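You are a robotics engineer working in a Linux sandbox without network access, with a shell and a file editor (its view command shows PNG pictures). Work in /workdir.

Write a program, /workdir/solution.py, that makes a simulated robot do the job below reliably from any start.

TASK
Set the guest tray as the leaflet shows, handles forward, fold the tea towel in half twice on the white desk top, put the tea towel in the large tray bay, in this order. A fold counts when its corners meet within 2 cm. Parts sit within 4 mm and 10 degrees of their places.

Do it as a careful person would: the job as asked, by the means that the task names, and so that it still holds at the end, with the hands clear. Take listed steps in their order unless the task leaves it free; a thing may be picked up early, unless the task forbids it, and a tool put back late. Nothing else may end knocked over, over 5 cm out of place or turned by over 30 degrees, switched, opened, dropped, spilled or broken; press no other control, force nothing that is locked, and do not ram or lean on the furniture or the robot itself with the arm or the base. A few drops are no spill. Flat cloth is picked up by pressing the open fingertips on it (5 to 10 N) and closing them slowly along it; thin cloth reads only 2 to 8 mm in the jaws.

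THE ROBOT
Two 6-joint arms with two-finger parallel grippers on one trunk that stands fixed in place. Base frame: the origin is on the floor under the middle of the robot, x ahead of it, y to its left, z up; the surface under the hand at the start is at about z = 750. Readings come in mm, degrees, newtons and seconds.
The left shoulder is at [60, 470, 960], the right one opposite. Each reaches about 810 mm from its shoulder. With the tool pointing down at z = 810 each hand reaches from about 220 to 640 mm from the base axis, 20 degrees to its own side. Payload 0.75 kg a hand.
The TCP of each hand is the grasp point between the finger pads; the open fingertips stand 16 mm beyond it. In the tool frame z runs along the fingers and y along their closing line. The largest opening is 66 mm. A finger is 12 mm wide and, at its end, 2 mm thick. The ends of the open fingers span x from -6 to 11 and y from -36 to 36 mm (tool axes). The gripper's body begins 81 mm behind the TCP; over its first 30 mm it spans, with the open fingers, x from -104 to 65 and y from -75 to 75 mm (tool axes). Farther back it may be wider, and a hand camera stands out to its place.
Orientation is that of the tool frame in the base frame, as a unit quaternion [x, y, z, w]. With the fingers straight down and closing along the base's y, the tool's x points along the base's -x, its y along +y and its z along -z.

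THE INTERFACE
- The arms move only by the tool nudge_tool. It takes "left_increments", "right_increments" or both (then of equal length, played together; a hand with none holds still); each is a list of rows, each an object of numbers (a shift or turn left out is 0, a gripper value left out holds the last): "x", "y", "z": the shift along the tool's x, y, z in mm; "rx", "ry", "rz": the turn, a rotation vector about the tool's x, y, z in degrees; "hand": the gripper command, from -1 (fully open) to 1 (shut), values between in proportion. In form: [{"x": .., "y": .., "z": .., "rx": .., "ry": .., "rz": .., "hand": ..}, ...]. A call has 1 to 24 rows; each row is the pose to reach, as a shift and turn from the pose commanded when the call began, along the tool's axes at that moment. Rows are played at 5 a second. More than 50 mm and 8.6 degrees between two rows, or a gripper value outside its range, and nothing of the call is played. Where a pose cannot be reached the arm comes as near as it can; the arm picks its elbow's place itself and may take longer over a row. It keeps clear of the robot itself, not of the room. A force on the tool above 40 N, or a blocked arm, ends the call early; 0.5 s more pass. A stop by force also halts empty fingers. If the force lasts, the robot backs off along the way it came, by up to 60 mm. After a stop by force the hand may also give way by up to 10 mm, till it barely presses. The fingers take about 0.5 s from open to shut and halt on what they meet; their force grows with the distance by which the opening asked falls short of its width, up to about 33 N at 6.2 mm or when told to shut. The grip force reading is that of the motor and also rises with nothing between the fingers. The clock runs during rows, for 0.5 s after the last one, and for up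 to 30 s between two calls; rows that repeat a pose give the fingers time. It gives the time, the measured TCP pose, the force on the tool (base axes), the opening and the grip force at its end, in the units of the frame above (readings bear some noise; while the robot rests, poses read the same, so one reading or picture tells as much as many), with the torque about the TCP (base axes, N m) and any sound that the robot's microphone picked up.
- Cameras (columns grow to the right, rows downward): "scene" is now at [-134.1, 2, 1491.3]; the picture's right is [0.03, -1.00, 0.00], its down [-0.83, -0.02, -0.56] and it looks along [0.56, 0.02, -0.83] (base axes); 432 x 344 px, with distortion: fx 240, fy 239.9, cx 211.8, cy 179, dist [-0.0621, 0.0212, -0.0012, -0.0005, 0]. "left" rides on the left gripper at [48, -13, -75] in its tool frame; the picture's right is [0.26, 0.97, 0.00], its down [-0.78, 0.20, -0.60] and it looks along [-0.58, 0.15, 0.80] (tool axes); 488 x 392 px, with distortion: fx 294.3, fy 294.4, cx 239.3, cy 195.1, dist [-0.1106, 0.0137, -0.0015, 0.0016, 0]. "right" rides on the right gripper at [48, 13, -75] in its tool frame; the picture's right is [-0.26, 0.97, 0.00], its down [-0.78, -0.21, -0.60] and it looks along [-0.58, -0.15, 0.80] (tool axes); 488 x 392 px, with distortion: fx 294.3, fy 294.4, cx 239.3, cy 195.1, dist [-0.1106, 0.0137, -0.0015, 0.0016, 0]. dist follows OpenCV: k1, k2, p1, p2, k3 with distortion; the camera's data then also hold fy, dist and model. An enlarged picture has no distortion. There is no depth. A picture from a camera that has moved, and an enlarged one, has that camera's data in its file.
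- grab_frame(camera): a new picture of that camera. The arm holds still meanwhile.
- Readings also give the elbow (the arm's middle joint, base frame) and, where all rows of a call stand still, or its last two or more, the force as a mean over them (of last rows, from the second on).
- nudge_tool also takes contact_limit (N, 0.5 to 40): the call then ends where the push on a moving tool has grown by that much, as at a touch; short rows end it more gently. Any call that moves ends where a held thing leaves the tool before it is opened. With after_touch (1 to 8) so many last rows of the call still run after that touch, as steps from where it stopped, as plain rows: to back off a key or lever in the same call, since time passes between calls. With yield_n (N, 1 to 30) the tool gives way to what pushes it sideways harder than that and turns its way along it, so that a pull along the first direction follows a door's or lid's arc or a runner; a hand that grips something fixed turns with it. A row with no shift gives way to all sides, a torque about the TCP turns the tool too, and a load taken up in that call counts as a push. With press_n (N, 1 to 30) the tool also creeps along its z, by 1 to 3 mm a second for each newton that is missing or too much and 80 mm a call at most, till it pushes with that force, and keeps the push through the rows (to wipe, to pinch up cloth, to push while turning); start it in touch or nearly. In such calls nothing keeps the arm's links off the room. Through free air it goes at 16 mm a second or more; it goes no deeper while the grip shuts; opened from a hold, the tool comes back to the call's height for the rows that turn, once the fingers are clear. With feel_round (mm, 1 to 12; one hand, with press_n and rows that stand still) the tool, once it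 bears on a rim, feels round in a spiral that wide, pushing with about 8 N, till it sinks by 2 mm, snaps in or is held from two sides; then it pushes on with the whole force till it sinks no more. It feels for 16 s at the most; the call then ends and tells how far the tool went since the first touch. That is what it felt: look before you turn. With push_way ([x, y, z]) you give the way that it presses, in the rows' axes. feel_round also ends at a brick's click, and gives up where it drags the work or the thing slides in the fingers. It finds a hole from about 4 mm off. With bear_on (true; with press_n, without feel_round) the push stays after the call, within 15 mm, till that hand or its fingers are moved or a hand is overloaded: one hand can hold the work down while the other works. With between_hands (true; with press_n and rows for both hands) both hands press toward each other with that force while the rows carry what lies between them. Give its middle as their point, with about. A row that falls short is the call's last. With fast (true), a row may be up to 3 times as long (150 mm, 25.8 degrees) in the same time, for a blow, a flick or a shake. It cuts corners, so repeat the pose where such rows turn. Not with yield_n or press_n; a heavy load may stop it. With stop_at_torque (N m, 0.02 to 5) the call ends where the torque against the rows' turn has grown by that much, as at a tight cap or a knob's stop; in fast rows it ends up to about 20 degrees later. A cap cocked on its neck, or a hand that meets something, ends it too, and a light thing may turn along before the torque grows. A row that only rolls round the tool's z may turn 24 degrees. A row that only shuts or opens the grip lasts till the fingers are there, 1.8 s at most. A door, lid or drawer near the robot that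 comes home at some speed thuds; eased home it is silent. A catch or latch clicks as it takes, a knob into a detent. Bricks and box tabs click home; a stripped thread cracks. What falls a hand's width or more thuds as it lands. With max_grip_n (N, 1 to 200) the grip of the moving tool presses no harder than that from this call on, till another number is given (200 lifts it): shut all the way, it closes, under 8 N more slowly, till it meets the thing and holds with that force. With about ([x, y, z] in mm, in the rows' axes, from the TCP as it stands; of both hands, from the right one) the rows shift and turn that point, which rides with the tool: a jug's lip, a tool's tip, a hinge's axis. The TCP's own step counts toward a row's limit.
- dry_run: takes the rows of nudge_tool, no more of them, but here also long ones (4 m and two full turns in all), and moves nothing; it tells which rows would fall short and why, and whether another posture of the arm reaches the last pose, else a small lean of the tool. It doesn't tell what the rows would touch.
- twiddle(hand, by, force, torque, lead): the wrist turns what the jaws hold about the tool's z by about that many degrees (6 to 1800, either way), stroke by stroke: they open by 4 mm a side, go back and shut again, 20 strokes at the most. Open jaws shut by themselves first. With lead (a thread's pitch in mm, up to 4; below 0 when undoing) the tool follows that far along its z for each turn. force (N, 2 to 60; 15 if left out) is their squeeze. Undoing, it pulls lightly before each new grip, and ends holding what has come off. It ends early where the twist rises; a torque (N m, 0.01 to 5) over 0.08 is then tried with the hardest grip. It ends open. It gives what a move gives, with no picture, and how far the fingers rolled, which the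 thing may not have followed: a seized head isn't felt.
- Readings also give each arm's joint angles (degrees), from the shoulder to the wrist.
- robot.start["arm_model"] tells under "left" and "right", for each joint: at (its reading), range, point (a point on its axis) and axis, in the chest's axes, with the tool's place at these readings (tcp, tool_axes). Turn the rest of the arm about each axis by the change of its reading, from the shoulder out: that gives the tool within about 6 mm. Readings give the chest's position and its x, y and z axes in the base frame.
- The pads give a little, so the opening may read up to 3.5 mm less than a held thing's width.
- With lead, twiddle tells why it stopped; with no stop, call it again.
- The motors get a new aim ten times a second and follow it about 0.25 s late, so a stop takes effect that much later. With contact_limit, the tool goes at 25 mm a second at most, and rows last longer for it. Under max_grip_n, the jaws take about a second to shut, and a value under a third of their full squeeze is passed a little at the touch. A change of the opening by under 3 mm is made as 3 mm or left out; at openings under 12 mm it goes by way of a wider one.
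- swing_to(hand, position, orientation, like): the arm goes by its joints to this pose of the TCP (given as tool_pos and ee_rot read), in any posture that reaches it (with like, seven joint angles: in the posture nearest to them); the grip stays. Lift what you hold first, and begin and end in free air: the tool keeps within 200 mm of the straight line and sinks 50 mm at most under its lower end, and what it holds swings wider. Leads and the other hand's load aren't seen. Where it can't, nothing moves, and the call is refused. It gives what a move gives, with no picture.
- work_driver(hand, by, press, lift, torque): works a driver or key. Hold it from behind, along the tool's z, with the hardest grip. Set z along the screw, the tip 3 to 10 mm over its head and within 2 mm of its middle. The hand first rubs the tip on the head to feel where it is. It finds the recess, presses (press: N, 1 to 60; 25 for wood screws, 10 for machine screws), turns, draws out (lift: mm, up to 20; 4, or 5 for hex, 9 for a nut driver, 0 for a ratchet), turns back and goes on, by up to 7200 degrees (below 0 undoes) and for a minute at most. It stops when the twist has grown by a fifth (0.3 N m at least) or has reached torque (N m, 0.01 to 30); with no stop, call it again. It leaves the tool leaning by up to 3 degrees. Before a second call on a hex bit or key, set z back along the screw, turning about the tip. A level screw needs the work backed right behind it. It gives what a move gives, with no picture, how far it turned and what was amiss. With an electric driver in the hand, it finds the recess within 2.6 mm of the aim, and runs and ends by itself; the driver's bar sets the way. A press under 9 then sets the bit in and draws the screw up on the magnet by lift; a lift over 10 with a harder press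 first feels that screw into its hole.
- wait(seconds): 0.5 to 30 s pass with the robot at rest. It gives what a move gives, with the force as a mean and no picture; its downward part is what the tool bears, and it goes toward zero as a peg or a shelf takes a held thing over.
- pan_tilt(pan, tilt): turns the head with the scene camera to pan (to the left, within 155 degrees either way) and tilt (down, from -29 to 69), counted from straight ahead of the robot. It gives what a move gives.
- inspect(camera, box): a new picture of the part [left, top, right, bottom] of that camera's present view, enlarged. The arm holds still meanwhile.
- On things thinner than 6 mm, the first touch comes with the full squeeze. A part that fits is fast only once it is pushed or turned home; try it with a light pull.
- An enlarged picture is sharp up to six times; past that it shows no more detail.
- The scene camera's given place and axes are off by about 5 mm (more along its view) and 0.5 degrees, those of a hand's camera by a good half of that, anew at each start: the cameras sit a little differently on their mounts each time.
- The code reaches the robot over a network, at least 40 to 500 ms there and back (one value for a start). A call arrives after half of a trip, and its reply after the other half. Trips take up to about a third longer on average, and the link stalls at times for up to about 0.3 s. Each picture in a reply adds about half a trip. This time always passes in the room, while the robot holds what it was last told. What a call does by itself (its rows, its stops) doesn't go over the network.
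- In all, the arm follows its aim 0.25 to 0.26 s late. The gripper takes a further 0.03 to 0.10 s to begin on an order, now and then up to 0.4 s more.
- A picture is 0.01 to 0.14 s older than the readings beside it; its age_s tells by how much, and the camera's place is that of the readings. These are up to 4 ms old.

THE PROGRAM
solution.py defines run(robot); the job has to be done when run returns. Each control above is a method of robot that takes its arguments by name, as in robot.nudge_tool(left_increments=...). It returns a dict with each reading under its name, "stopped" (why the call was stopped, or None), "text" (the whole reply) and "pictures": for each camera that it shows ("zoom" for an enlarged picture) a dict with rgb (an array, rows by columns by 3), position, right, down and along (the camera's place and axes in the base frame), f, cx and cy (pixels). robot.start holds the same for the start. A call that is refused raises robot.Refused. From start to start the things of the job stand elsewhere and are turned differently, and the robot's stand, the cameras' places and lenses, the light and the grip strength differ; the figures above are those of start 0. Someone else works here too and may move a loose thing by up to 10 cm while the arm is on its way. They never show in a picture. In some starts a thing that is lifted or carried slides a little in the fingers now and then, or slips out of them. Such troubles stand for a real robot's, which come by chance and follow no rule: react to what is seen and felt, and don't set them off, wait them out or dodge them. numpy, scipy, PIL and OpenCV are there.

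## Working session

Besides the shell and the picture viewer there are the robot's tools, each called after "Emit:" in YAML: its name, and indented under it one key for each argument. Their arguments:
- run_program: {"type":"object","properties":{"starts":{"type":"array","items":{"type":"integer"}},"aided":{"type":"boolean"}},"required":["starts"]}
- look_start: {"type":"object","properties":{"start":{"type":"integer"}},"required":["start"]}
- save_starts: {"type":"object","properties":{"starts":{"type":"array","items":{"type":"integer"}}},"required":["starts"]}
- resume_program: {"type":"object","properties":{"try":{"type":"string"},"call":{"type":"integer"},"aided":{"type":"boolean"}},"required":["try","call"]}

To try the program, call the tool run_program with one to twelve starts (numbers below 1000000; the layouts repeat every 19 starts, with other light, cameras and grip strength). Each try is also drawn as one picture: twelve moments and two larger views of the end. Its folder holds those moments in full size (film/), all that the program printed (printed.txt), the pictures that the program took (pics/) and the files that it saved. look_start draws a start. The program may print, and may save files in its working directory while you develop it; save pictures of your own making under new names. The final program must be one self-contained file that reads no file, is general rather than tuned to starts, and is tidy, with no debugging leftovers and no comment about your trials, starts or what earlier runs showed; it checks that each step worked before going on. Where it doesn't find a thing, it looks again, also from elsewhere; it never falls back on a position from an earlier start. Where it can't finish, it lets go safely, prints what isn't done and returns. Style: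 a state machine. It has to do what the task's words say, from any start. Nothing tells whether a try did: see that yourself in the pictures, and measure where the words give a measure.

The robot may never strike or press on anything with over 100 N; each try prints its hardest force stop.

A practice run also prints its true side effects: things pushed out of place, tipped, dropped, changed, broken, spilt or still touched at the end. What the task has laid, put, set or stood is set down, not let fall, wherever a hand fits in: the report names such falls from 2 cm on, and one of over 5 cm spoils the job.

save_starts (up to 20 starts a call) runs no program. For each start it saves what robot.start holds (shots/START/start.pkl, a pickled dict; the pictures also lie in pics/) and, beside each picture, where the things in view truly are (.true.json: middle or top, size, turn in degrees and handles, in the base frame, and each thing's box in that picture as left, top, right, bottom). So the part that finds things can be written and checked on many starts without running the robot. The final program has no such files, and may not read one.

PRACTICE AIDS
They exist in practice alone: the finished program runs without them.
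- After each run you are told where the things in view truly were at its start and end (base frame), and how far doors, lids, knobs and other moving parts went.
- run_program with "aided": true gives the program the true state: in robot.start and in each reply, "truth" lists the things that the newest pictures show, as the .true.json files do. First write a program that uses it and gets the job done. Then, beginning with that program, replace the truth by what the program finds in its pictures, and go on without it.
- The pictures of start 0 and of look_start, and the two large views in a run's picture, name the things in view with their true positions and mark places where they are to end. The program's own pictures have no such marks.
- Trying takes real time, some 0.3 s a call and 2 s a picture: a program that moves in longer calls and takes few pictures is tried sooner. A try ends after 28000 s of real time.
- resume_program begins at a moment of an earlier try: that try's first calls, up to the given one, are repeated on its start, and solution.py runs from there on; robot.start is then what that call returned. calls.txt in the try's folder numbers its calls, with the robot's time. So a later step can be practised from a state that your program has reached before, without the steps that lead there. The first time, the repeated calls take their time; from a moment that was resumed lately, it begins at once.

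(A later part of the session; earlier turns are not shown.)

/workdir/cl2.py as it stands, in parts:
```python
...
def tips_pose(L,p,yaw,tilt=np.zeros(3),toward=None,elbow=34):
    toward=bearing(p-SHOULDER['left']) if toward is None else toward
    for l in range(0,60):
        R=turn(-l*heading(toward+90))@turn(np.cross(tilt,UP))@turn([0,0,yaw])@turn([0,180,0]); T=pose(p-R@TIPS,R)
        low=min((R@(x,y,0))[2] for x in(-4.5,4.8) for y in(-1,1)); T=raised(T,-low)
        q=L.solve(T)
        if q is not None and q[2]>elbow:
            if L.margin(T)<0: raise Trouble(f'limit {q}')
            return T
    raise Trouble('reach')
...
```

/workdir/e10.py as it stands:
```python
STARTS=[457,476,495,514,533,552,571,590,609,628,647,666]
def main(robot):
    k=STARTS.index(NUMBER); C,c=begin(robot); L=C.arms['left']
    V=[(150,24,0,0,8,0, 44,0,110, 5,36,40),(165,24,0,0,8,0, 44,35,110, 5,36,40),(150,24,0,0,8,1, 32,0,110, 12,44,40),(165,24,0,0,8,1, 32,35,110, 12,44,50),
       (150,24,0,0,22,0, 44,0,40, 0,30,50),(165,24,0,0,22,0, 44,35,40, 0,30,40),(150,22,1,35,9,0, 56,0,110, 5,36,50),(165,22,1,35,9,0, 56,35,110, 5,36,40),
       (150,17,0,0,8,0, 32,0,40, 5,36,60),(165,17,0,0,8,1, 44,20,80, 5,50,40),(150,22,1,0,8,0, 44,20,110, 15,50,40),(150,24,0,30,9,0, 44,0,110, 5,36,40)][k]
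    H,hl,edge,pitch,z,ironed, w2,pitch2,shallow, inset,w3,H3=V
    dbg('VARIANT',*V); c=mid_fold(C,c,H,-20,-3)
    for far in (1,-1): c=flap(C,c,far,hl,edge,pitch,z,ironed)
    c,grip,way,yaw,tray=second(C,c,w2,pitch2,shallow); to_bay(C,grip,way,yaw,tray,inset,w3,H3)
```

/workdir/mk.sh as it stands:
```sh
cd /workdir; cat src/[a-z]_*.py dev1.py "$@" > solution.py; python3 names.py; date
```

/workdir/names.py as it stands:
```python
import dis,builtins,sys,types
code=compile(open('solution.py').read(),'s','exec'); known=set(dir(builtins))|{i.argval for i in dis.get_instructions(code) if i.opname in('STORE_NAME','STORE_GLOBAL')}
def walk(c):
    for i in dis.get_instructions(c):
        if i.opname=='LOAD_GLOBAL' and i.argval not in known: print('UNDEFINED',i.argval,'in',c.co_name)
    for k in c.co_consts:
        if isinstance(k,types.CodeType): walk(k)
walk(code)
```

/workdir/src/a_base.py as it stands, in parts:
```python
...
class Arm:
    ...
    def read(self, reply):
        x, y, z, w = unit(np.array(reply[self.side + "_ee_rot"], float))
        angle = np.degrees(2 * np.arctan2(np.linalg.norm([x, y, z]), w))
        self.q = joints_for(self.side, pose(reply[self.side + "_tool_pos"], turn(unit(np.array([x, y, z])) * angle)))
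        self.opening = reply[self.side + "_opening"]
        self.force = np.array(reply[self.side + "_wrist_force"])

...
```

```bash
cd /workdir && cat src/b_vision.py
```

```text
# ---------------------------------------------------------------- pictures

class Picture:
    """An image with its lens; `camera` is the best known pose of the camera that took it."""

    def __init__(self, name, data, arm=None):
        self.name = name
        self.rgb = cv2.GaussianBlur(data["rgb"].astype(np.float32), (0, 0), 0.7)
        self.light = cv2.GaussianBlur(self.rgb.mean(2), (0, 0), 4) + 15
        self.clear = np.ones(self.light.shape, np.float32)
        u, _, v = np.linalg.svd(np.array([data["right"], data["down"], data["along"]], float).T)
        self.given = self.camera = pose(data["position"], u @ v)
        self.focal = np.array([data["f"], data.get("fy", data["f"])])
        self.centre = np.array([data["cx"], data["cy"]])
        self.distortion = np.array(data.get("dist", np.zeros(5)), float)
        if arm:
            self.q, self.opening = arm.q, arm.opening
            self.given = inverse(chain(name, arm.q)[0]) @ self.given

    def project(self, points):
        """Pixels of points that are given in the camera's frame."""
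        depth = np.maximum(points[..., 2], 1.0)
        x, y = points[..., 0] / depth, points[..., 1] / depth
        r = np.minimum(x * x + y * y, 2.5)
        k1, k2, p1, p2, k3 = self.distortion
        gain = 1 + r * (k1 + r * (k2 + r * k3))
        bent = x * gain + 2 * p1 * x * y + p2 * (r + 2 * x * x), y * gain + p1 * (r + 2 * y * y) + 2 * p2 * x * y
        return np.stack(bent, -1) * self.focal + self.centre

    def pixels(self, points):
        return self.project(apply(inverse(self.camera), points))

    def shows(self, pixels):
        return sample(self.clear, pixels) > 0.99

    def plan(self, z, low, high, step):
        """The picture laid on the level z: grid points, their colours, and which of them it shows."""
        x, y = np.meshgrid(*(np.arange(a, b, step) for a, b in zip(low[:2], high[:2])), indexing="ij")
        points = np.stack([x, y, np.full_like(x, z, float)], -1)
        pixels = self.pixels(points)
        return points, sample(self.rgb, pixels), self.shows(pixels)


def sample(image, pixels):
    flat = pixels.reshape(-1, 2).astype(np.float32)
    padded = np.vstack([flat, np.zeros((1024 - len(flat) % 1024, 2), np.float32)]).reshape(-1, 1024, 2)
    values = cv2.remap(image, padded, None, cv2.INTER_LINEAR, borderMode=cv2.BORDER_CONSTANT)
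    return values.reshape(-1, *image.shape[2:])[:len(flat)].reshape(pixels.shape[:-1] + image.shape[2:])


def tint(rgb, colour):
    """How strongly pixels have one of the four colours: about 0 for none, 1 for fully."""
    r, g, b = np.moveaxis(rgb, -1, 0)
    excess = {"red": r - np.maximum(g, b) - abs(g - b), "yellow": np.minimum(r, g) - b - abs(r - g),
              "green": g - np.maximum(r, b), "blue": b - np.maximum(r, g)}[colour]
    return np.clip(excess / (r + g + b + 20) / 0.16 - 0.25, 0, 1)


# ------------------------------------------------------------------ things

COLOURS = ("red", "yellow", "green", "blue")
HUES = {"red": (1, -.5, -.5), "yellow": (.5, .5, -1), "green": (-.6, 1, -.4), "blue": (-.7, -.3, 1),
        "grey": (1 / 3, 1 / 3, 1 / 3), "any": (0, 0, 0), "ridge": (0, 0, 0)}
SIZES = {"ring": (8.4, 31.1, 31.1), "holder": (40.0, 24.0, 29.7), "cup": (60.0, 21.4, 29.0)}  # height, radii
# Circles that show as edges: radius, height, how the wall must face the camera, contrast, its sign.
CIRCLES = {
    "ring": [(31.1, 8.4, (-1, -.03), "own", -1), (31.1, 0, (.05, 1), "own", -1),
             (26.6, 0, (-1, -.05), "own", 1), (26.6, 6.6, (.05, .7), "own", 1)],
    "holder": [(29.7, 40, (-2, -.02), "own", -1), (29.7, 40, (.15, 2), "grey", -1),
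               (26.4, 40, (-2, 2), "grey", 1), (24.0, 0, (.1, 2), "own", -1)],
    "cup": [(28.8, 60, (-2, 2), "ridge", 1),
            (24.8, 26.6, (.2, 2), "green", 1), (23.8, 19.2, (.2, 2), "green", -1)],
}
HANDLE = np.array([(34, 35.5), (38, 35.5), (42, 35), (46, 32.5), (47.7, 28), (47.2, 23), (45, 19), (41, 17)])
# A finger's corners in the tool frame, y counted from its inner face; and pairs of them that bound it in view.
FINGER = np.array([(7.18, 0, 16), (-1.77, -.06, 15.86), (-14.23, 3.32, -20), (7.88, 2.46, 16.19),
                   (14.44, 14.99, -15), (-28, 7, -60), (22, 33, -60), (22, 0, -60)], float)
FINGER_EDGES = ((0, 1), (1, 2), (3, 4))


class Thing:
    """A ring, holder or cup; `slots` are its foot's place and its tilt in the filter."""

    def __init__(self, kind, colour, slots):
        self.kind, self.colour, self.slots = kind, colour, slots
        self.height, self.foot_radius, self.top_radius = SIZES[kind]
        self.found = False
        self.handle_votes = np.zeros(180)

    def __str__(self):
        return f"{self.colour} {self.kind}"

    def handle(self):
        """Bearing of the handle, by the votes of the pictures so far."""
        votes = np.convolve(np.tile(self.handle_votes, 3), np.ones(3), "same")[180:360]
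        near = np.argmax(votes) + np.arange(-6, 7)
        weights = np.maximum(votes[near % 180] - votes.max() / 3, 0) + 1e-9
        return wrap(2 * near @ weights / weights.sum())


class Edges:
    """Points on a body's visible edges: where they should show, and where they are found."""

    def __init__(self, picture, body, view, points, along, outward, contrasts, signs):
        pixels = picture.project(apply(view, points))
        tangents = unit(picture.project(apply(view, points + .1 * along)) - pixels)
        normals = tangents[:, ::-1] * [1, -1]
        normals *= np.sign(((picture.project(apply(view, points + .1 * outward)) - pixels) * normals).sum(1))[:, None]
        keep = apply(view, points)[:, 2] > 20
        keep &= (pixels > 4).all(1) & (pixels < np.array(picture.light.shape[::-1]) - 5).all(1)
        if body:
            keep &= picture.shows(pixels)
        self.picture, self.body = picture, body
        self.points, self.pixels, self.normals = points[keep], pixels[keep], normals[keep]
        self.ridge = (np.array(contrasts) == "ridge")[keep]
        self.hues = (np.array([HUES[name] for name in contrasts]).reshape(-1, 3) * np.c_[signs])[keep]
        self.gap = np.where(self.ridge, max(1.6, picture.focal[0] / np.linalg.norm(view[:3, 3])), 1.0)[:, None]

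    def response(self, pixels):
        """How well the picture has these edges at the given pixels (..., n, 2)."""
        outside, middle, inside = (sample(self.picture.rgb, pixels + k * self.gap * self.normals) for k in (1, 0, -1))
        ridge = (2 * middle - outside - inside).mean(-1)
        strength = np.where(self.ridge, ridge, ((outside - inside) * self.hues).sum(-1))
        return strength / np.maximum(sample(self.picture.light, pixels), 15) * (outside.any(-1) & inside.any(-1))

    def scores(self, shifts):
        return np.tanh(self.response(self.pixels + shifts[:, None]) / .25).sum(1)

    def search(self, reach):
        """Find each edge within `reach` pixels across it."""
        offsets = np.arange(-reach, reach + .01, .5)
        found = self.response(self.pixels + offsets[:, None, None] * self.normals)
        peak = (found[1:-1] >= found[:-2]) & (found[1:-1] >= found[2:])
        best = np.argmax(found[1:-1] * peak * np.exp(-.5 * (offsets[1:-1, None] / reach) ** 2), 0)
        each = np.arange(len(best))
        before, top, after = (found[best + k, each] for k in range(3))
        self.offsets = offsets[best + 1] + np.clip(.25 * (before - after) / np.minimum(before - 2 * top + after, -1e-6), -1, 1)
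        self.found = self.pixels + self.offsets[:, None] * self.normals
        self.weights = np.where(peak[best, each] & (top > .04), np.minimum(top / .15, 1), 0)

    def support(self):
        return np.mean((self.weights > 0) & (abs(self.offsets) < 1.2))


def square_of_shifts(reach, step):
    line = np.arange(-reach, reach + .1, step)
    return np.stack(np.meshgrid(line, line), -1).reshape(-1, 2)


# ------------------------------------------------------------------- world

ARM_SPREAD = [3] * 6 + [.1] * 4 + [6] * 3 + [.7] * 3
MOUNT_SPREAD = [2.5, 2.5, 5, .3, .3, .3]
SCENE_SPREAD = [5, 5, 10, .5, .5, .5]
JITTER_SPREAD = [.3, .3, .3, .08, .08, .08]


class World:
    """One Kalman filter over the errors of arms and cameras and the places of all things."""

    def __init__(self):
        self.spread = np.zeros(0)
        self.jitter = self.claim(JITTER_SPREAD)
        self.mount = {"scene": self.claim(SCENE_SPREAD), **{side: self.claim(MOUNT_SPREAD) for side in SIDES}}
        self.arm = {side: self.claim(ARM_SPREAD) for side in SIDES}
        self.rings, self.holders, self.cups = (
            [Thing(kind, colour if kind != "cup" else "white", self.claim([30] * 5)) for colour in COLOURS]
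            for kind in ("ring", "holder", "cup"))
        self.things = self.rings + self.holders + self.cups
        self.x, self.covariance = np.zeros(len(self.spread)), np.diag(self.spread ** 2)

    def claim(self, spread):
        self.spread = np.r_[self.spread, spread]
        return np.arange(len(self.spread) - len(spread), len(self.spread))

    def reset(self, slots, value, spread):
        self.x[slots] = value
        self.covariance[slots] = self.covariance[:, slots] = 0
        self.covariance[slots, slots] = np.square(spread)

    def put(self, thing, foot, across, height, tilt=0.0, lean=(0, 0)):
        """Start a thing afresh at `foot`, doubting its place, height and tilt by so much."""
        self.reset(thing.slots, np.r_[foot, lean], [across, across, height, tilt + .02, tilt + .02])
        thing.found = True

    def loosen(self, thing, across):
        self.covariance[thing.slots[:2], thing.slots[:2]] += across ** 2

    def pose(self, thing, x=None):
        return small_pose(np.r_[(self.x if x is None else x)[thing.slots], 0])

    def foot(self, thing):
        return self.x[thing.slots[:3]].copy()

    def top(self, thing):
        return apply(self.pose(thing), thing.height * UP)

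    def frames(self, picture, x):
        """Poses of the tool that bears the camera (if any) and of the camera."""
        mounted = picture.given @ small_pose(x[self.mount[picture.name]])
        if picture.name == "scene":
            return None, mounted @ small_pose(x[self.jitter] / 8)
        tool = true_pose(picture.name, picture.q, x[self.arm[picture.name]]) @ small_pose(x[self.jitter])
        return tool, tool @ mounted

    def aim(self, picture):
        """Give a picture the present estimate of its camera, and blank out the fingers in it."""
        tool, picture.camera = self.frames(picture, self.x)
        if tool is not None:
            mask = np.zeros(picture.light.shape, np.uint8)
            for side in (1, -1):
                corners = (FINGER + [0, picture.opening / 2, 0]) * [1, side, 1]
                outline = np.vstack([corners + (corners[0] - corners) * t for t in (0, .3, .6)])
                cv2.fillConvexPoly(mask, cv2.convexHull(picture.pixels(apply(tool, outline)).astype(np.int32)), 1)
            picture.clear = 1 - cv2.dilate(mask, np.ones((11, 11), np.uint8)).astype(np.float32)

    def overlaps(self, points, eye, thing, behind=False):
        """Which points the thing hides from the eye (with `behind`, also those that it backs)."""
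        levels = np.linspace(0, 1, 7)
        centres = apply(self.pose(thing), np.outer(levels * thing.height, UP))
        share = (centres[:, 2] - points[..., 2:]) / (eye[2] - points[..., 2:])
        crossing = points[..., None, :2] + share[..., None] * (eye - points)[..., None, :2]
        radii = thing.foot_radius + (thing.top_radius - thing.foot_radius) * levels + 1.5
        return ((np.linalg.norm(crossing - centres[:, :2], axis=-1) < radii) & (behind | (share > 0))).any(-1)

    def hidden(self, points, eye, but):
        hidden = np.zeros(points.shape[:-1], bool)
        for other in self.holders + self.cups:
            if other.found and other is not but:
                hidden |= self.overlaps(points, eye, other)
        return hidden

    def edges(self, picture, thing, x, frames, count=48):
        """The edges of a thing (of the fingers, for None) as they should show with the estimate x."""
        tool, camera = frames
        parts = []
        if thing is None:
            view = inverse(camera) @ tool
            for side in (1, -1):
                corners = (FINGER + [0, picture.opening / 2, 0]) * [1, side, 1]
                for a, b in FINGER_EDGES:
                    parts += [(point, corners[b] - corners[a], point - corners[:5].mean(0), "grey", 1)
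                              for point in np.linspace(corners[a], corners[b], 8)[1:-1]]
        else:
            body = self.pose(thing, x)
            view, outward = inverse(camera) @ body, heading((np.arange(count) + .5) * 360 / count)
            walls = outward - UP * (thing.top_radius - thing.foot_radius) / thing.height * .8
            for radius, height, (least, most), contrast, sign in CIRCLES[thing.kind]:
                points = radius * outward + height * UP
                facing = (unit(inverse(view)[:3, 3] - points) * walls).sum(1)
                seen = (least < facing) & (facing < most) & ~self.hidden(apply(body, points), camera[:3, 3], thing)
                parts += [(point, (-out[1], out[0], 0), out, thing.colour if contrast == "own" else contrast, sign)
                          for point, out in zip(points[seen], outward[seen])]
        vectors = (np.array([part[k] for part in parts], float).reshape(-1, 3) for k in range(3))
        return Edges(picture, thing, view, *vectors, [part[3] for part in parts], [part[4] for part in parts])

    def misfit(self, picture, edges, x):
        tool, camera = self.frames(picture, x)
        view = inverse(camera)
        points = np.vstack([apply(view @ (self.pose(e.body, x) if e.body else tool), e.points) for e in edges])
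        return ((picture.project(points) - np.vstack([e.found for e in edges]))
                * np.vstack([e.normals for e in edges])).sum(1)

    def fit(self, picture, bodies, x, reaches):
        """Fit the estimate to the edges in a picture; gives it, its information, and the last edges."""
        prior = information = np.linalg.inv(self.covariance)
        for reach in reaches:
            frames = self.frames(picture, x)
            edges = [e for e in (self.edges(picture, body, x, frames) for body in bodies) if len(e.points) >= 12]
            if not edges:
                break
            for e in edges:
                e.search(reach)
            slots = np.concatenate([self.jitter, self.mount[picture.name], self.arm.get(picture.name, []),
                                    *(e.body.slots for e in edges if e.body)]).astype(int)
            misfit = self.misfit(picture, edges, x)
            slopes = np.zeros((len(misfit), len(x)))
            for slot in slots:
                slopes[:, slot] = (self.misfit(picture, edges, x + .01 * (np.arange(len(x)) == slot)) - misfit) / .01
            trust, step = np.concatenate([e.weights for e in edges]) ** 2, np.zeros(len(x))
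            for _ in range(4):
                weights = trust / (1 + ((misfit + slopes @ step) / (reach / 4)) ** 2)
                information = prior + slopes.T @ (slopes * weights[:, None])
                step = np.linalg.solve(information, prior @ (self.x - x) - slopes.T @ (weights * misfit))
            x = x + step
        return x, information, edges

    def swivel(self, picture, things, reach):
        """A first estimate for a picture whose camera may look `reach` pixels aside."""
        shifts, best = square_of_shifts(reach, 2), (-1, self.x)
        tool, camera = self.frames(picture, self.x)
        for roll in (-5, 0, 5) if reach > 20 else (0,):
            rolled = camera @ pose(rotation=turn([0, 0, roll]))
            scores = sum(self.edges(picture, thing, self.x, (tool, rolled), 20).scores(shifts) for thing in things)
            if scores.max() > best[0]:
                across, down = np.degrees(shifts[np.argmax(scores)] / picture.focal / 1.1)
                change = rolled @ pose(rotation=turn([down, -across, 0])) @ inverse(camera)
                local, x = inverse(tool) @ change @ tool, self.x.copy()
                x[self.jitter] = np.r_[local[:3, 3], turn_vector(local)]
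                best = scores.max(), x
        return best[1]

    def seat_camera(self, picture):
        """Find roughly how a hand's camera sits on its mount, from the fingers in its picture."""
        tool, camera = frames = self.frames(picture, self.x)
        edges = self.edges(picture, None, self.x, frames)
        shifts = np.mgrid[-9:9:.8, -9:9:.8, -16:16:1.2].reshape(3, -1).T
        pixels = picture.project(apply(inverse(camera) @ tool, edges.points) - shifts[:, None])
        self.x[self.mount[picture.name][:3]] += shifts[np.argmax(np.tanh(edges.response(pixels) / .25).sum(1))]

    def slide(self, picture, thing, reach):
        """Shift a thing on its level to where the picture shows it best; gives that fit, 0 to 1."""
        edges = self.edges(picture, thing, self.x, self.frames(picture, self.x), 32)
        if len(edges.points) < 10:
            return 0.0
        top = self.top(thing)
        slopes = picture.pixels(top + np.eye(3)[:2]) - picture.pixels(top)
        shifts = square_of_shifts(reach, max(reach / 24, 1 / abs(slopes).max()))
        scores = edges.scores(shifts @ slopes)
        self.x[thing.slots[:2]] += shifts[np.argmax(scores)]
        return scores.max() / len(edges.points)

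    def learn(self, picture, things=None, doubt=0):
        """Update the filter with a picture; gives the things that it confirms, and those that it misses."""
        things = [thing for thing in things or self.things if thing.found]
        self.reset(self.jitter, 0, JITTER_SPREAD)
        self.aim(picture)
        fingers = [] if picture.name == "scene" else [None]
        x = self.swivel(picture, things, doubt) if doubt else self.x
        x, _, edges = self.fit(picture, things + fingers, x, (9, 6, 4, 3, 2) if doubt else (6, 4, 2))
        missed = [e.body for e in edges if e.body and e.support() < 0.5]
        seen = [e.body for e in edges if e.body and e.body not in missed]
        if seen:
            self.x, information, _ = self.fit(picture, seen + fingers, x, (2,))
            self.covariance = np.linalg.inv(information)
            self.aim(picture)
        for thing in seen:
            if thing.kind == "holder":
                self.vote_on_handle(picture, thing)
        return seen, missed

    def vote_on_handle(self, picture, holder):
        loops = heading(np.arange(0, 360, 2))[:, None] * HANDLE[:, :1] + UP * HANDLE[:, 1:]
        points, eye = apply(self.pose(holder), loops), picture.camera[:3, 3]
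        pixels = picture.pixels(points)
        telling = picture.shows(pixels) & ~self.hidden(points, eye, holder) & ~self.overlaps(points, eye, holder, True)
        holder.handle_votes += ((tint(sample(picture.rgb, pixels), holder.colour) - .25) * telling).sum(1)

    def candidates(self, picture, thing, low, high, level, count):
        """Likely feet of things like this one within a box, by matching their top from above."""
        points, rgb, shown = picture.plan(level + thing.height, low, high, 1.5)
        radius = np.linalg.norm(square_of_shifts(39, 1.5), axis=1).reshape(53, 53)

        def band(inner, outer):
            inside = (inner <= radius) & (radius < outer)
            return inside / inside.sum()

        if thing.kind == "cup":
            feature = np.log(rgb.min(-1) + 20)
            feature = np.clip(feature - cv2.GaussianBlur(feature, (0, 0), 1.5), -.02, .06) * shown
            kernel = band(27.6, 29.6) - band(24, 26.5)
        elif thing.kind == "holder":
            feature, kernel = tint(rgb, thing.colour), band(0, 29) - band(31, 37)
        else:
            feature, kernel = tint(rgb, thing.colour), band(26.5, 31) - band(0, 22)
        match = cv2.filter2D(feature, -1, kernel, borderType=cv2.BORDER_CONSTANT)
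        peaks = (match >= cv2.dilate(match, np.ones((15, 15), np.uint8))) & (match > 0) & shown
        return (points[peaks] - thing.height * UP)[np.argsort(-match[peaks])[:count]]

    def spot(self, picture, thing, low, high, level, height_doubt):
        """Look for a thing within a box of a picture; says whether it is there."""
        self.aim(picture)
        others = [self.foot(other) for other in self.things
                  if other.found and other is not thing and (other.kind == "ring") == (thing.kind == "ring")]
        rated = [(0.0, None)]
        for foot in self.candidates(picture, thing, low, high, level, 10 if thing.kind == "cup" else 3):
            if all(np.linalg.norm((foot - other)[:2]) > 45 for other in others):
                self.put(thing, foot, 5, height_doubt)
                rated.append((self.slide(picture, thing, 6), self.foot(thing)))
        score, foot = max(rated, key=lambda pair: pair[0])
        self.last_score = score
        thing.found = False
        if score > 0.3:
            self.put(thing, foot, 20, height_doubt)
            thing.handle_votes[:] = 0
        return thing.found
```

```bash
cd /workdir && cat src/c_cell.py; python3 -c "
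import pickle
s=pickle.load(open('shots/1/start.pkl','rb'))
for j in s['arm_model']['left']['joints'] if 'joints' in s['arm_model']['left'] else s['arm_model']['left'].items(): print(j)
"
```

```text
# --------------------------------------------------------------- work cell

TRAY_FLOOR = DESK + 5
RINGS_TO_BAY = 171.0
SEARCH_LOW, SEARCH_HIGH = np.array([180.0, -620.0]), np.array([800.0, 660.0])
SHEET_HALF_WIDTH, SHEET_LENGTH, SHEET_SLOPE = 210.0, 300.0, np.array([0.49, 0.0, 0.872])


def box_corners(low, high, top=DESK + 70):
    return np.array([(x, y, z) for x in (low[0], high[0]) for y in (low[1], high[1]) for z in (DESK, top)])


def gripper_points(opening=66.0):
    """Points on the outside of the fingers and of the gripper's body, in the tool frame."""
    points = []
    for back in (0, 8, 16, 26, 36, 50, 65, 80, 97):
        points += [(x, side * (opening / 2 + y), 16 - back) for side in (1, -1) for y in (0, 2.5 + .41 * back)
                   for x in np.linspace(max(-3 - .35 * back, -28), min(8.5 + .22 * back, 24), 3)]
    for x, y, z in (((-30, 30), 75, (-81, -115)), ((-104, -50), 27, (-84, -140)), ((36, 66), 30, (-66, -100)),
                    ((-40, 50), 38, (-115, -200))):
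        points += [(a, b, c) for a in np.linspace(*x, 4) for b in np.linspace(-y, y, 2 + y // 10) for c in z]
    return np.array(points, float)


GRIPPER = gripper_points()


class Cell:
    """The two arms, the cameras, and what is known of the desk."""

    def __init__(self, robot):
        self.robot, self.world = robot, World()
        self.arms = {side: Arm(robot, side, lambda side=side: self.world.x[self.world.arm[side]]) for side in SIDES}
        self.overview = Picture("scene", robot.start["pictures"]["scene"])
        self.leaflet = None

    def photo(self, arm):
        picture = Picture(arm.side, self.robot.grab_frame(camera=arm.side)["pictures"][arm.side], arm)
        self.world.aim(picture)
        return picture

    def zoom(self, points):
        """An enlarged scene picture that takes in these points."""
        self.world.aim(self.overview)
        pixels = np.clip(self.overview.pixels(points), 0, np.array(self.overview.light.shape[::-1]) - 1)
        box = [int(value) for value in np.r_[pixels.min(0), np.ceil(pixels.max(0))]]
        picture = Picture("scene", self.robot.inspect(camera="scene", box=box)["pictures"]["zoom"])
        self.world.aim(picture)
        return picture

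    def park(self, arm):
        """Take an arm up and aside, out of the scene camera's view."""
        outward = np.sign(SHOULDER[arm.side][1])
        self.travel(arm, tool_pose(np.array([300, 540 * outward, DESK + 260]), 10 * outward, 0))

    def clearance(self, points, but=()):
        """Least gap between the points (..., n, 3) and the desk, the leaflet and the standing things."""
        world = self.world
        gaps = [points[..., 2] - TRAY_FLOOR]
        for thing in world.holders + world.cups:
            if thing.found and thing not in but:
                offset = points - world.top(thing)
                gaps.append(np.maximum(np.linalg.norm(offset[..., :2], axis=-1) - thing.top_radius, offset[..., 2]))
                if thing.kind == "holder":
                    gaps.append(self.handle_gap(points, thing))
        if self.leaflet is not None:
            x, y, z = np.moveaxis(apply(inverse(self.leaflet), points), -1, 0)
            ahead = z * SHEET_SLOPE[0] - x * SHEET_SLOPE[2]
            gaps.append(np.max([ahead, abs(y) - SHEET_HALF_WIDTH, z - SHEET_LENGTH * SHEET_SLOPE[2]], 0) - 5)
        return np.min(gaps, 0).min(-1)

    def handle_gap(self, points, holder):
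        offset = points - self.world.top(holder) - 41 * heading(holder.handle())
        return np.maximum(np.linalg.norm(offset[..., :2], axis=-1) - 9, offset[..., 2])

    def travel(self, arm, goal, body=GRIPPER, but=()):
        """Move through free air to a pose, by the first of some routes that is clear."""
        start, end = arm.q, arm.solve(goal)
        if end is None:
            raise Trouble(f"a pose is beyond the reach of the {arm.side} arm")

        def gap(q):
            return self.clearance(apply(arm.tool(q), body), but)

        def lifted(q, height, back):
            tool = raised(arm.tool(q), height)
            tool[:2, 3] -= back * heading(q[0])[:2]
            return arm.solve(tool) if arm.margin(tool) > -8 else q

        wanted, rated = min(12, gap(start) - 2, gap(end) - 2), []
        for height, back in ((0, 0), (0, 50), (40, 0), (40, 60), (40, 130), (100, 30), (100, 130)):
            route = [start, lifted(start, height, back), lifted(end, height, back), end] if height + back else [start, end]
            least = min(gap(q) for a, b in zip(route, route[1:])
                        for q in np.linspace(a, b, 3 + int(abs(b - a).max() / 3)))
            rated.append((least, route))
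            if least >= wanted:
                break
        arm.swing(max(rated, key=lambda pair: pair[0])[1])

    def find_rings(self):
        """Find the tray by its four rings."""
        world, low, high = self.world, np.array([330.0, -260.0]), np.array([660.0, 320.0])
        for _ in range(2):
            picture = self.zoom(box_corners(low, high, DESK + 20))
            feet = [world.foot(ring) for ring in world.rings if world.spot(picture, ring, low, high, TRAY_FLOOR, .1)]
            if len(feet) < 2:
                low, high = SEARCH_LOW, SEARCH_HIGH
                continue
            low, high = np.min(feet, 0)[:2] - 110, np.max(feet, 0)[:2] + 110
        if len(world.learn(picture, world.rings)[0]) < 4:
            raise Trouble("the tray's rings were not found")

    def tray(self):
        """Pose of the tray: at the middle of the row of rings, x pointing away from the large bay."""
        feet = np.array([self.world.foot(ring) for ring in self.world.rings])
        row = np.linalg.svd(feet - feet.mean(0))[2][0]
        return pose(feet.mean(0), turn([0, 0, bearing(row * np.sign(row[1])) - 90]))

    def find_leaflet(self):
        """Find the leaning sheet behind the tray by its outline: it is warmer in tone than the room."""
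        middle = self.tray()[:3, 3] * [1, 1, 0] + [90, -70, DESK]
        picture = self.zoom(np.vstack([box_corners(middle - [60, 300, 0], middle + [0, 300, 0]), middle + [200, 0, 280]]))
        warmth = (picture.rgb[..., 0] - picture.rgb[..., 2]) / picture.light

        def outline(grow):
            corners = [side * (SHEET_HALF_WIDTH + grow) * heading(90) + up * SHEET_SLOPE for side, up in
                       ((1, -grow), (-1, -grow), (-1, SHEET_LENGTH + grow), (1, SHEET_LENGTH + grow))]
            return np.linspace(corners, np.roll(corners, 1, 0), 14)[1:-1].reshape(-1, 3)

        places, rated = middle + np.mgrid[-60:61:3, -120:121:3, 0:1].reshape(3, -1).T, []
        for yaw in range(-9, 10, 2):
            inside, outside = (sample(warmth, picture.pixels(places[:, None] + outline(grow) @ turn([0, 0, yaw]).T))
                               for grow in (-4, 4))
            scores = np.tanh((inside - outside) / .06).mean(1)
            rated.append((scores.max(), pose(places[np.argmax(scores)], turn([0, 0, yaw]))))
        score, self.leaflet = max(rated, key=lambda pair: pair[0])
        self.last_score = score
        if score < 0.25:
            raise Trouble("the leaflet was not found")

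    def find_things(self, things):
        """Find holders and cups afresh, first beside the tray and then anywhere on the desk."""
        world, beside = self.world, self.tray()[1, 3] - 130
        for thing in things:
            thing.found = False
        for low, high in (((180, -600), (790, beside)), ((180, -640), (520, beside + 40)), ((450, -640), (800, beside + 40)),
                          ((180, beside - 40), (640, beside + 320)), ((180, beside + 240), (800, 660))):
            lost = [thing for thing in things if not thing.found]
            if not lost:
                break
            picture = self.zoom(box_corners(low, high))
            spotted = [thing for thing in lost if world.spot(picture, thing, low, high, DESK + 3, 3)]
            for thing in world.learn(picture, spotted + world.rings)[1]:
                thing.found = thing.kind == "ring"

    def calibrate(self, arm):
        """Show the rings to a hand's camera from several sides, to learn the errors of its arm."""
        world, tray, side = self.world, self.tray(), np.sign(SHOULDER[arm.side][1])
        views = [(25, 0, 18, (-50, 0, 185)), (45, -85, 8, (-70, 0, 130)), (50, -40, 30, (-20, 0, 125)),
                 (70, 25, 0, (-60, 0, 150)), (30, -15, 5, (-200, 0, 190))]
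        if arm.side == "left":
            views += [(60, -55, 25, (-190, 0, 300)), (60, -100, 25, (-170, 0, 290))]
        confirmed = 0
        for along, yaw, lean, at in views:
            goal = tool_pose(apply(tray, (0, along * side, 0)), yaw * side, lean, at)
            for _ in range(20):
                if arm.margin(goal) < 12 or self.clearance(apply(goal, GRIPPER)) < 25:
                    goal[:3, 3] += 6 * unit(SHOULDER[arm.side] - goal[:3, 3])
            self.travel(arm, goal)
            picture = self.photo(arm)
            if not confirmed:
                world.seat_camera(picture)
            seen, _ = world.learn(picture, None if confirmed else world.rings, doubt=(64, 24, 12)[min(confirmed, 2)])
            confirmed += len(seen) >= 2
        if confirmed < 3:
            raise Trouble(f"the {arm.side} hand's camera did not find the rings")
('at', [40.99, 9.27, 0.0, 85.05, 0.02, 86.95, 40.82])
('range', [[-175.0, 175.0], [-104.0, 70.0], [0.0, 0.0], [2.0, 178.0], [-175.0, 175.0], [-105.0, 126.0], [-175.0, 175.0]])
('point', [[60.0, 470.0, -48.0], [60.0, 470.0, 0.0], [60.0, 470.0, 0.0], [140.9, 399.7, 286.5], [291.4, 268.9, 271.4], [366.7, 203.5, 263.9], [364.9, 205.0, 159.1]])
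('axis', [[0.0, 0.0, -1.0], [0.6559, 0.7549, 0.0], [0.0, 0.0, 0.0], [0.6559, 0.7549, 0.0], [-0.7527, 0.654, 0.0754], [0.6559, 0.7549, -0.0004], [0.017, -0.0143, 0.9998]])
('slides', [False, False, False, False, False, False, False])
('tcp', [363.4, 206.4, 64.2])
('tool_axes', [[-0.9999, 0.002, 0.0162], [0.0023, 0.9999, 0.0142], [-0.0162, 0.0143, -0.9998]])
```

```bash
cd /workdir && python3 - <<'E'
s=open('cl2.py').read()
s=s.replace("        if q is not None and q[2]>elbow:\n","        if q is not None and q[2]>elbow and q[1]<65.5:\n")
open('cl2.py','w').write(s)
E
sh mk.sh cl2.py e10.py; python3 mock.py 457 476 495 514 533 552 571 590 609 628 647 666
```

```text
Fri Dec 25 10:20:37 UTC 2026
real 1 cpu 2
457 ok 72 176
real 1 cpu 3
476 ok 72 177
real 1 cpu 4
495 ok 85 208
real 1 cpu 5
514 ok 85 210
real 1 cpu 7
533 ok 72 174
real 1 cpu 8
552 ok 72 175
real 1 cpu 9
571 ok 72 177
real 1 cpu 10
590 ok 72 178
real 1 cpu 11
609 ok 72 173
real 1 cpu 12
628 ok 85 208
real 1 cpu 13
647 ok 71 176
real 1 cpu 14
666 ok 72 176
```

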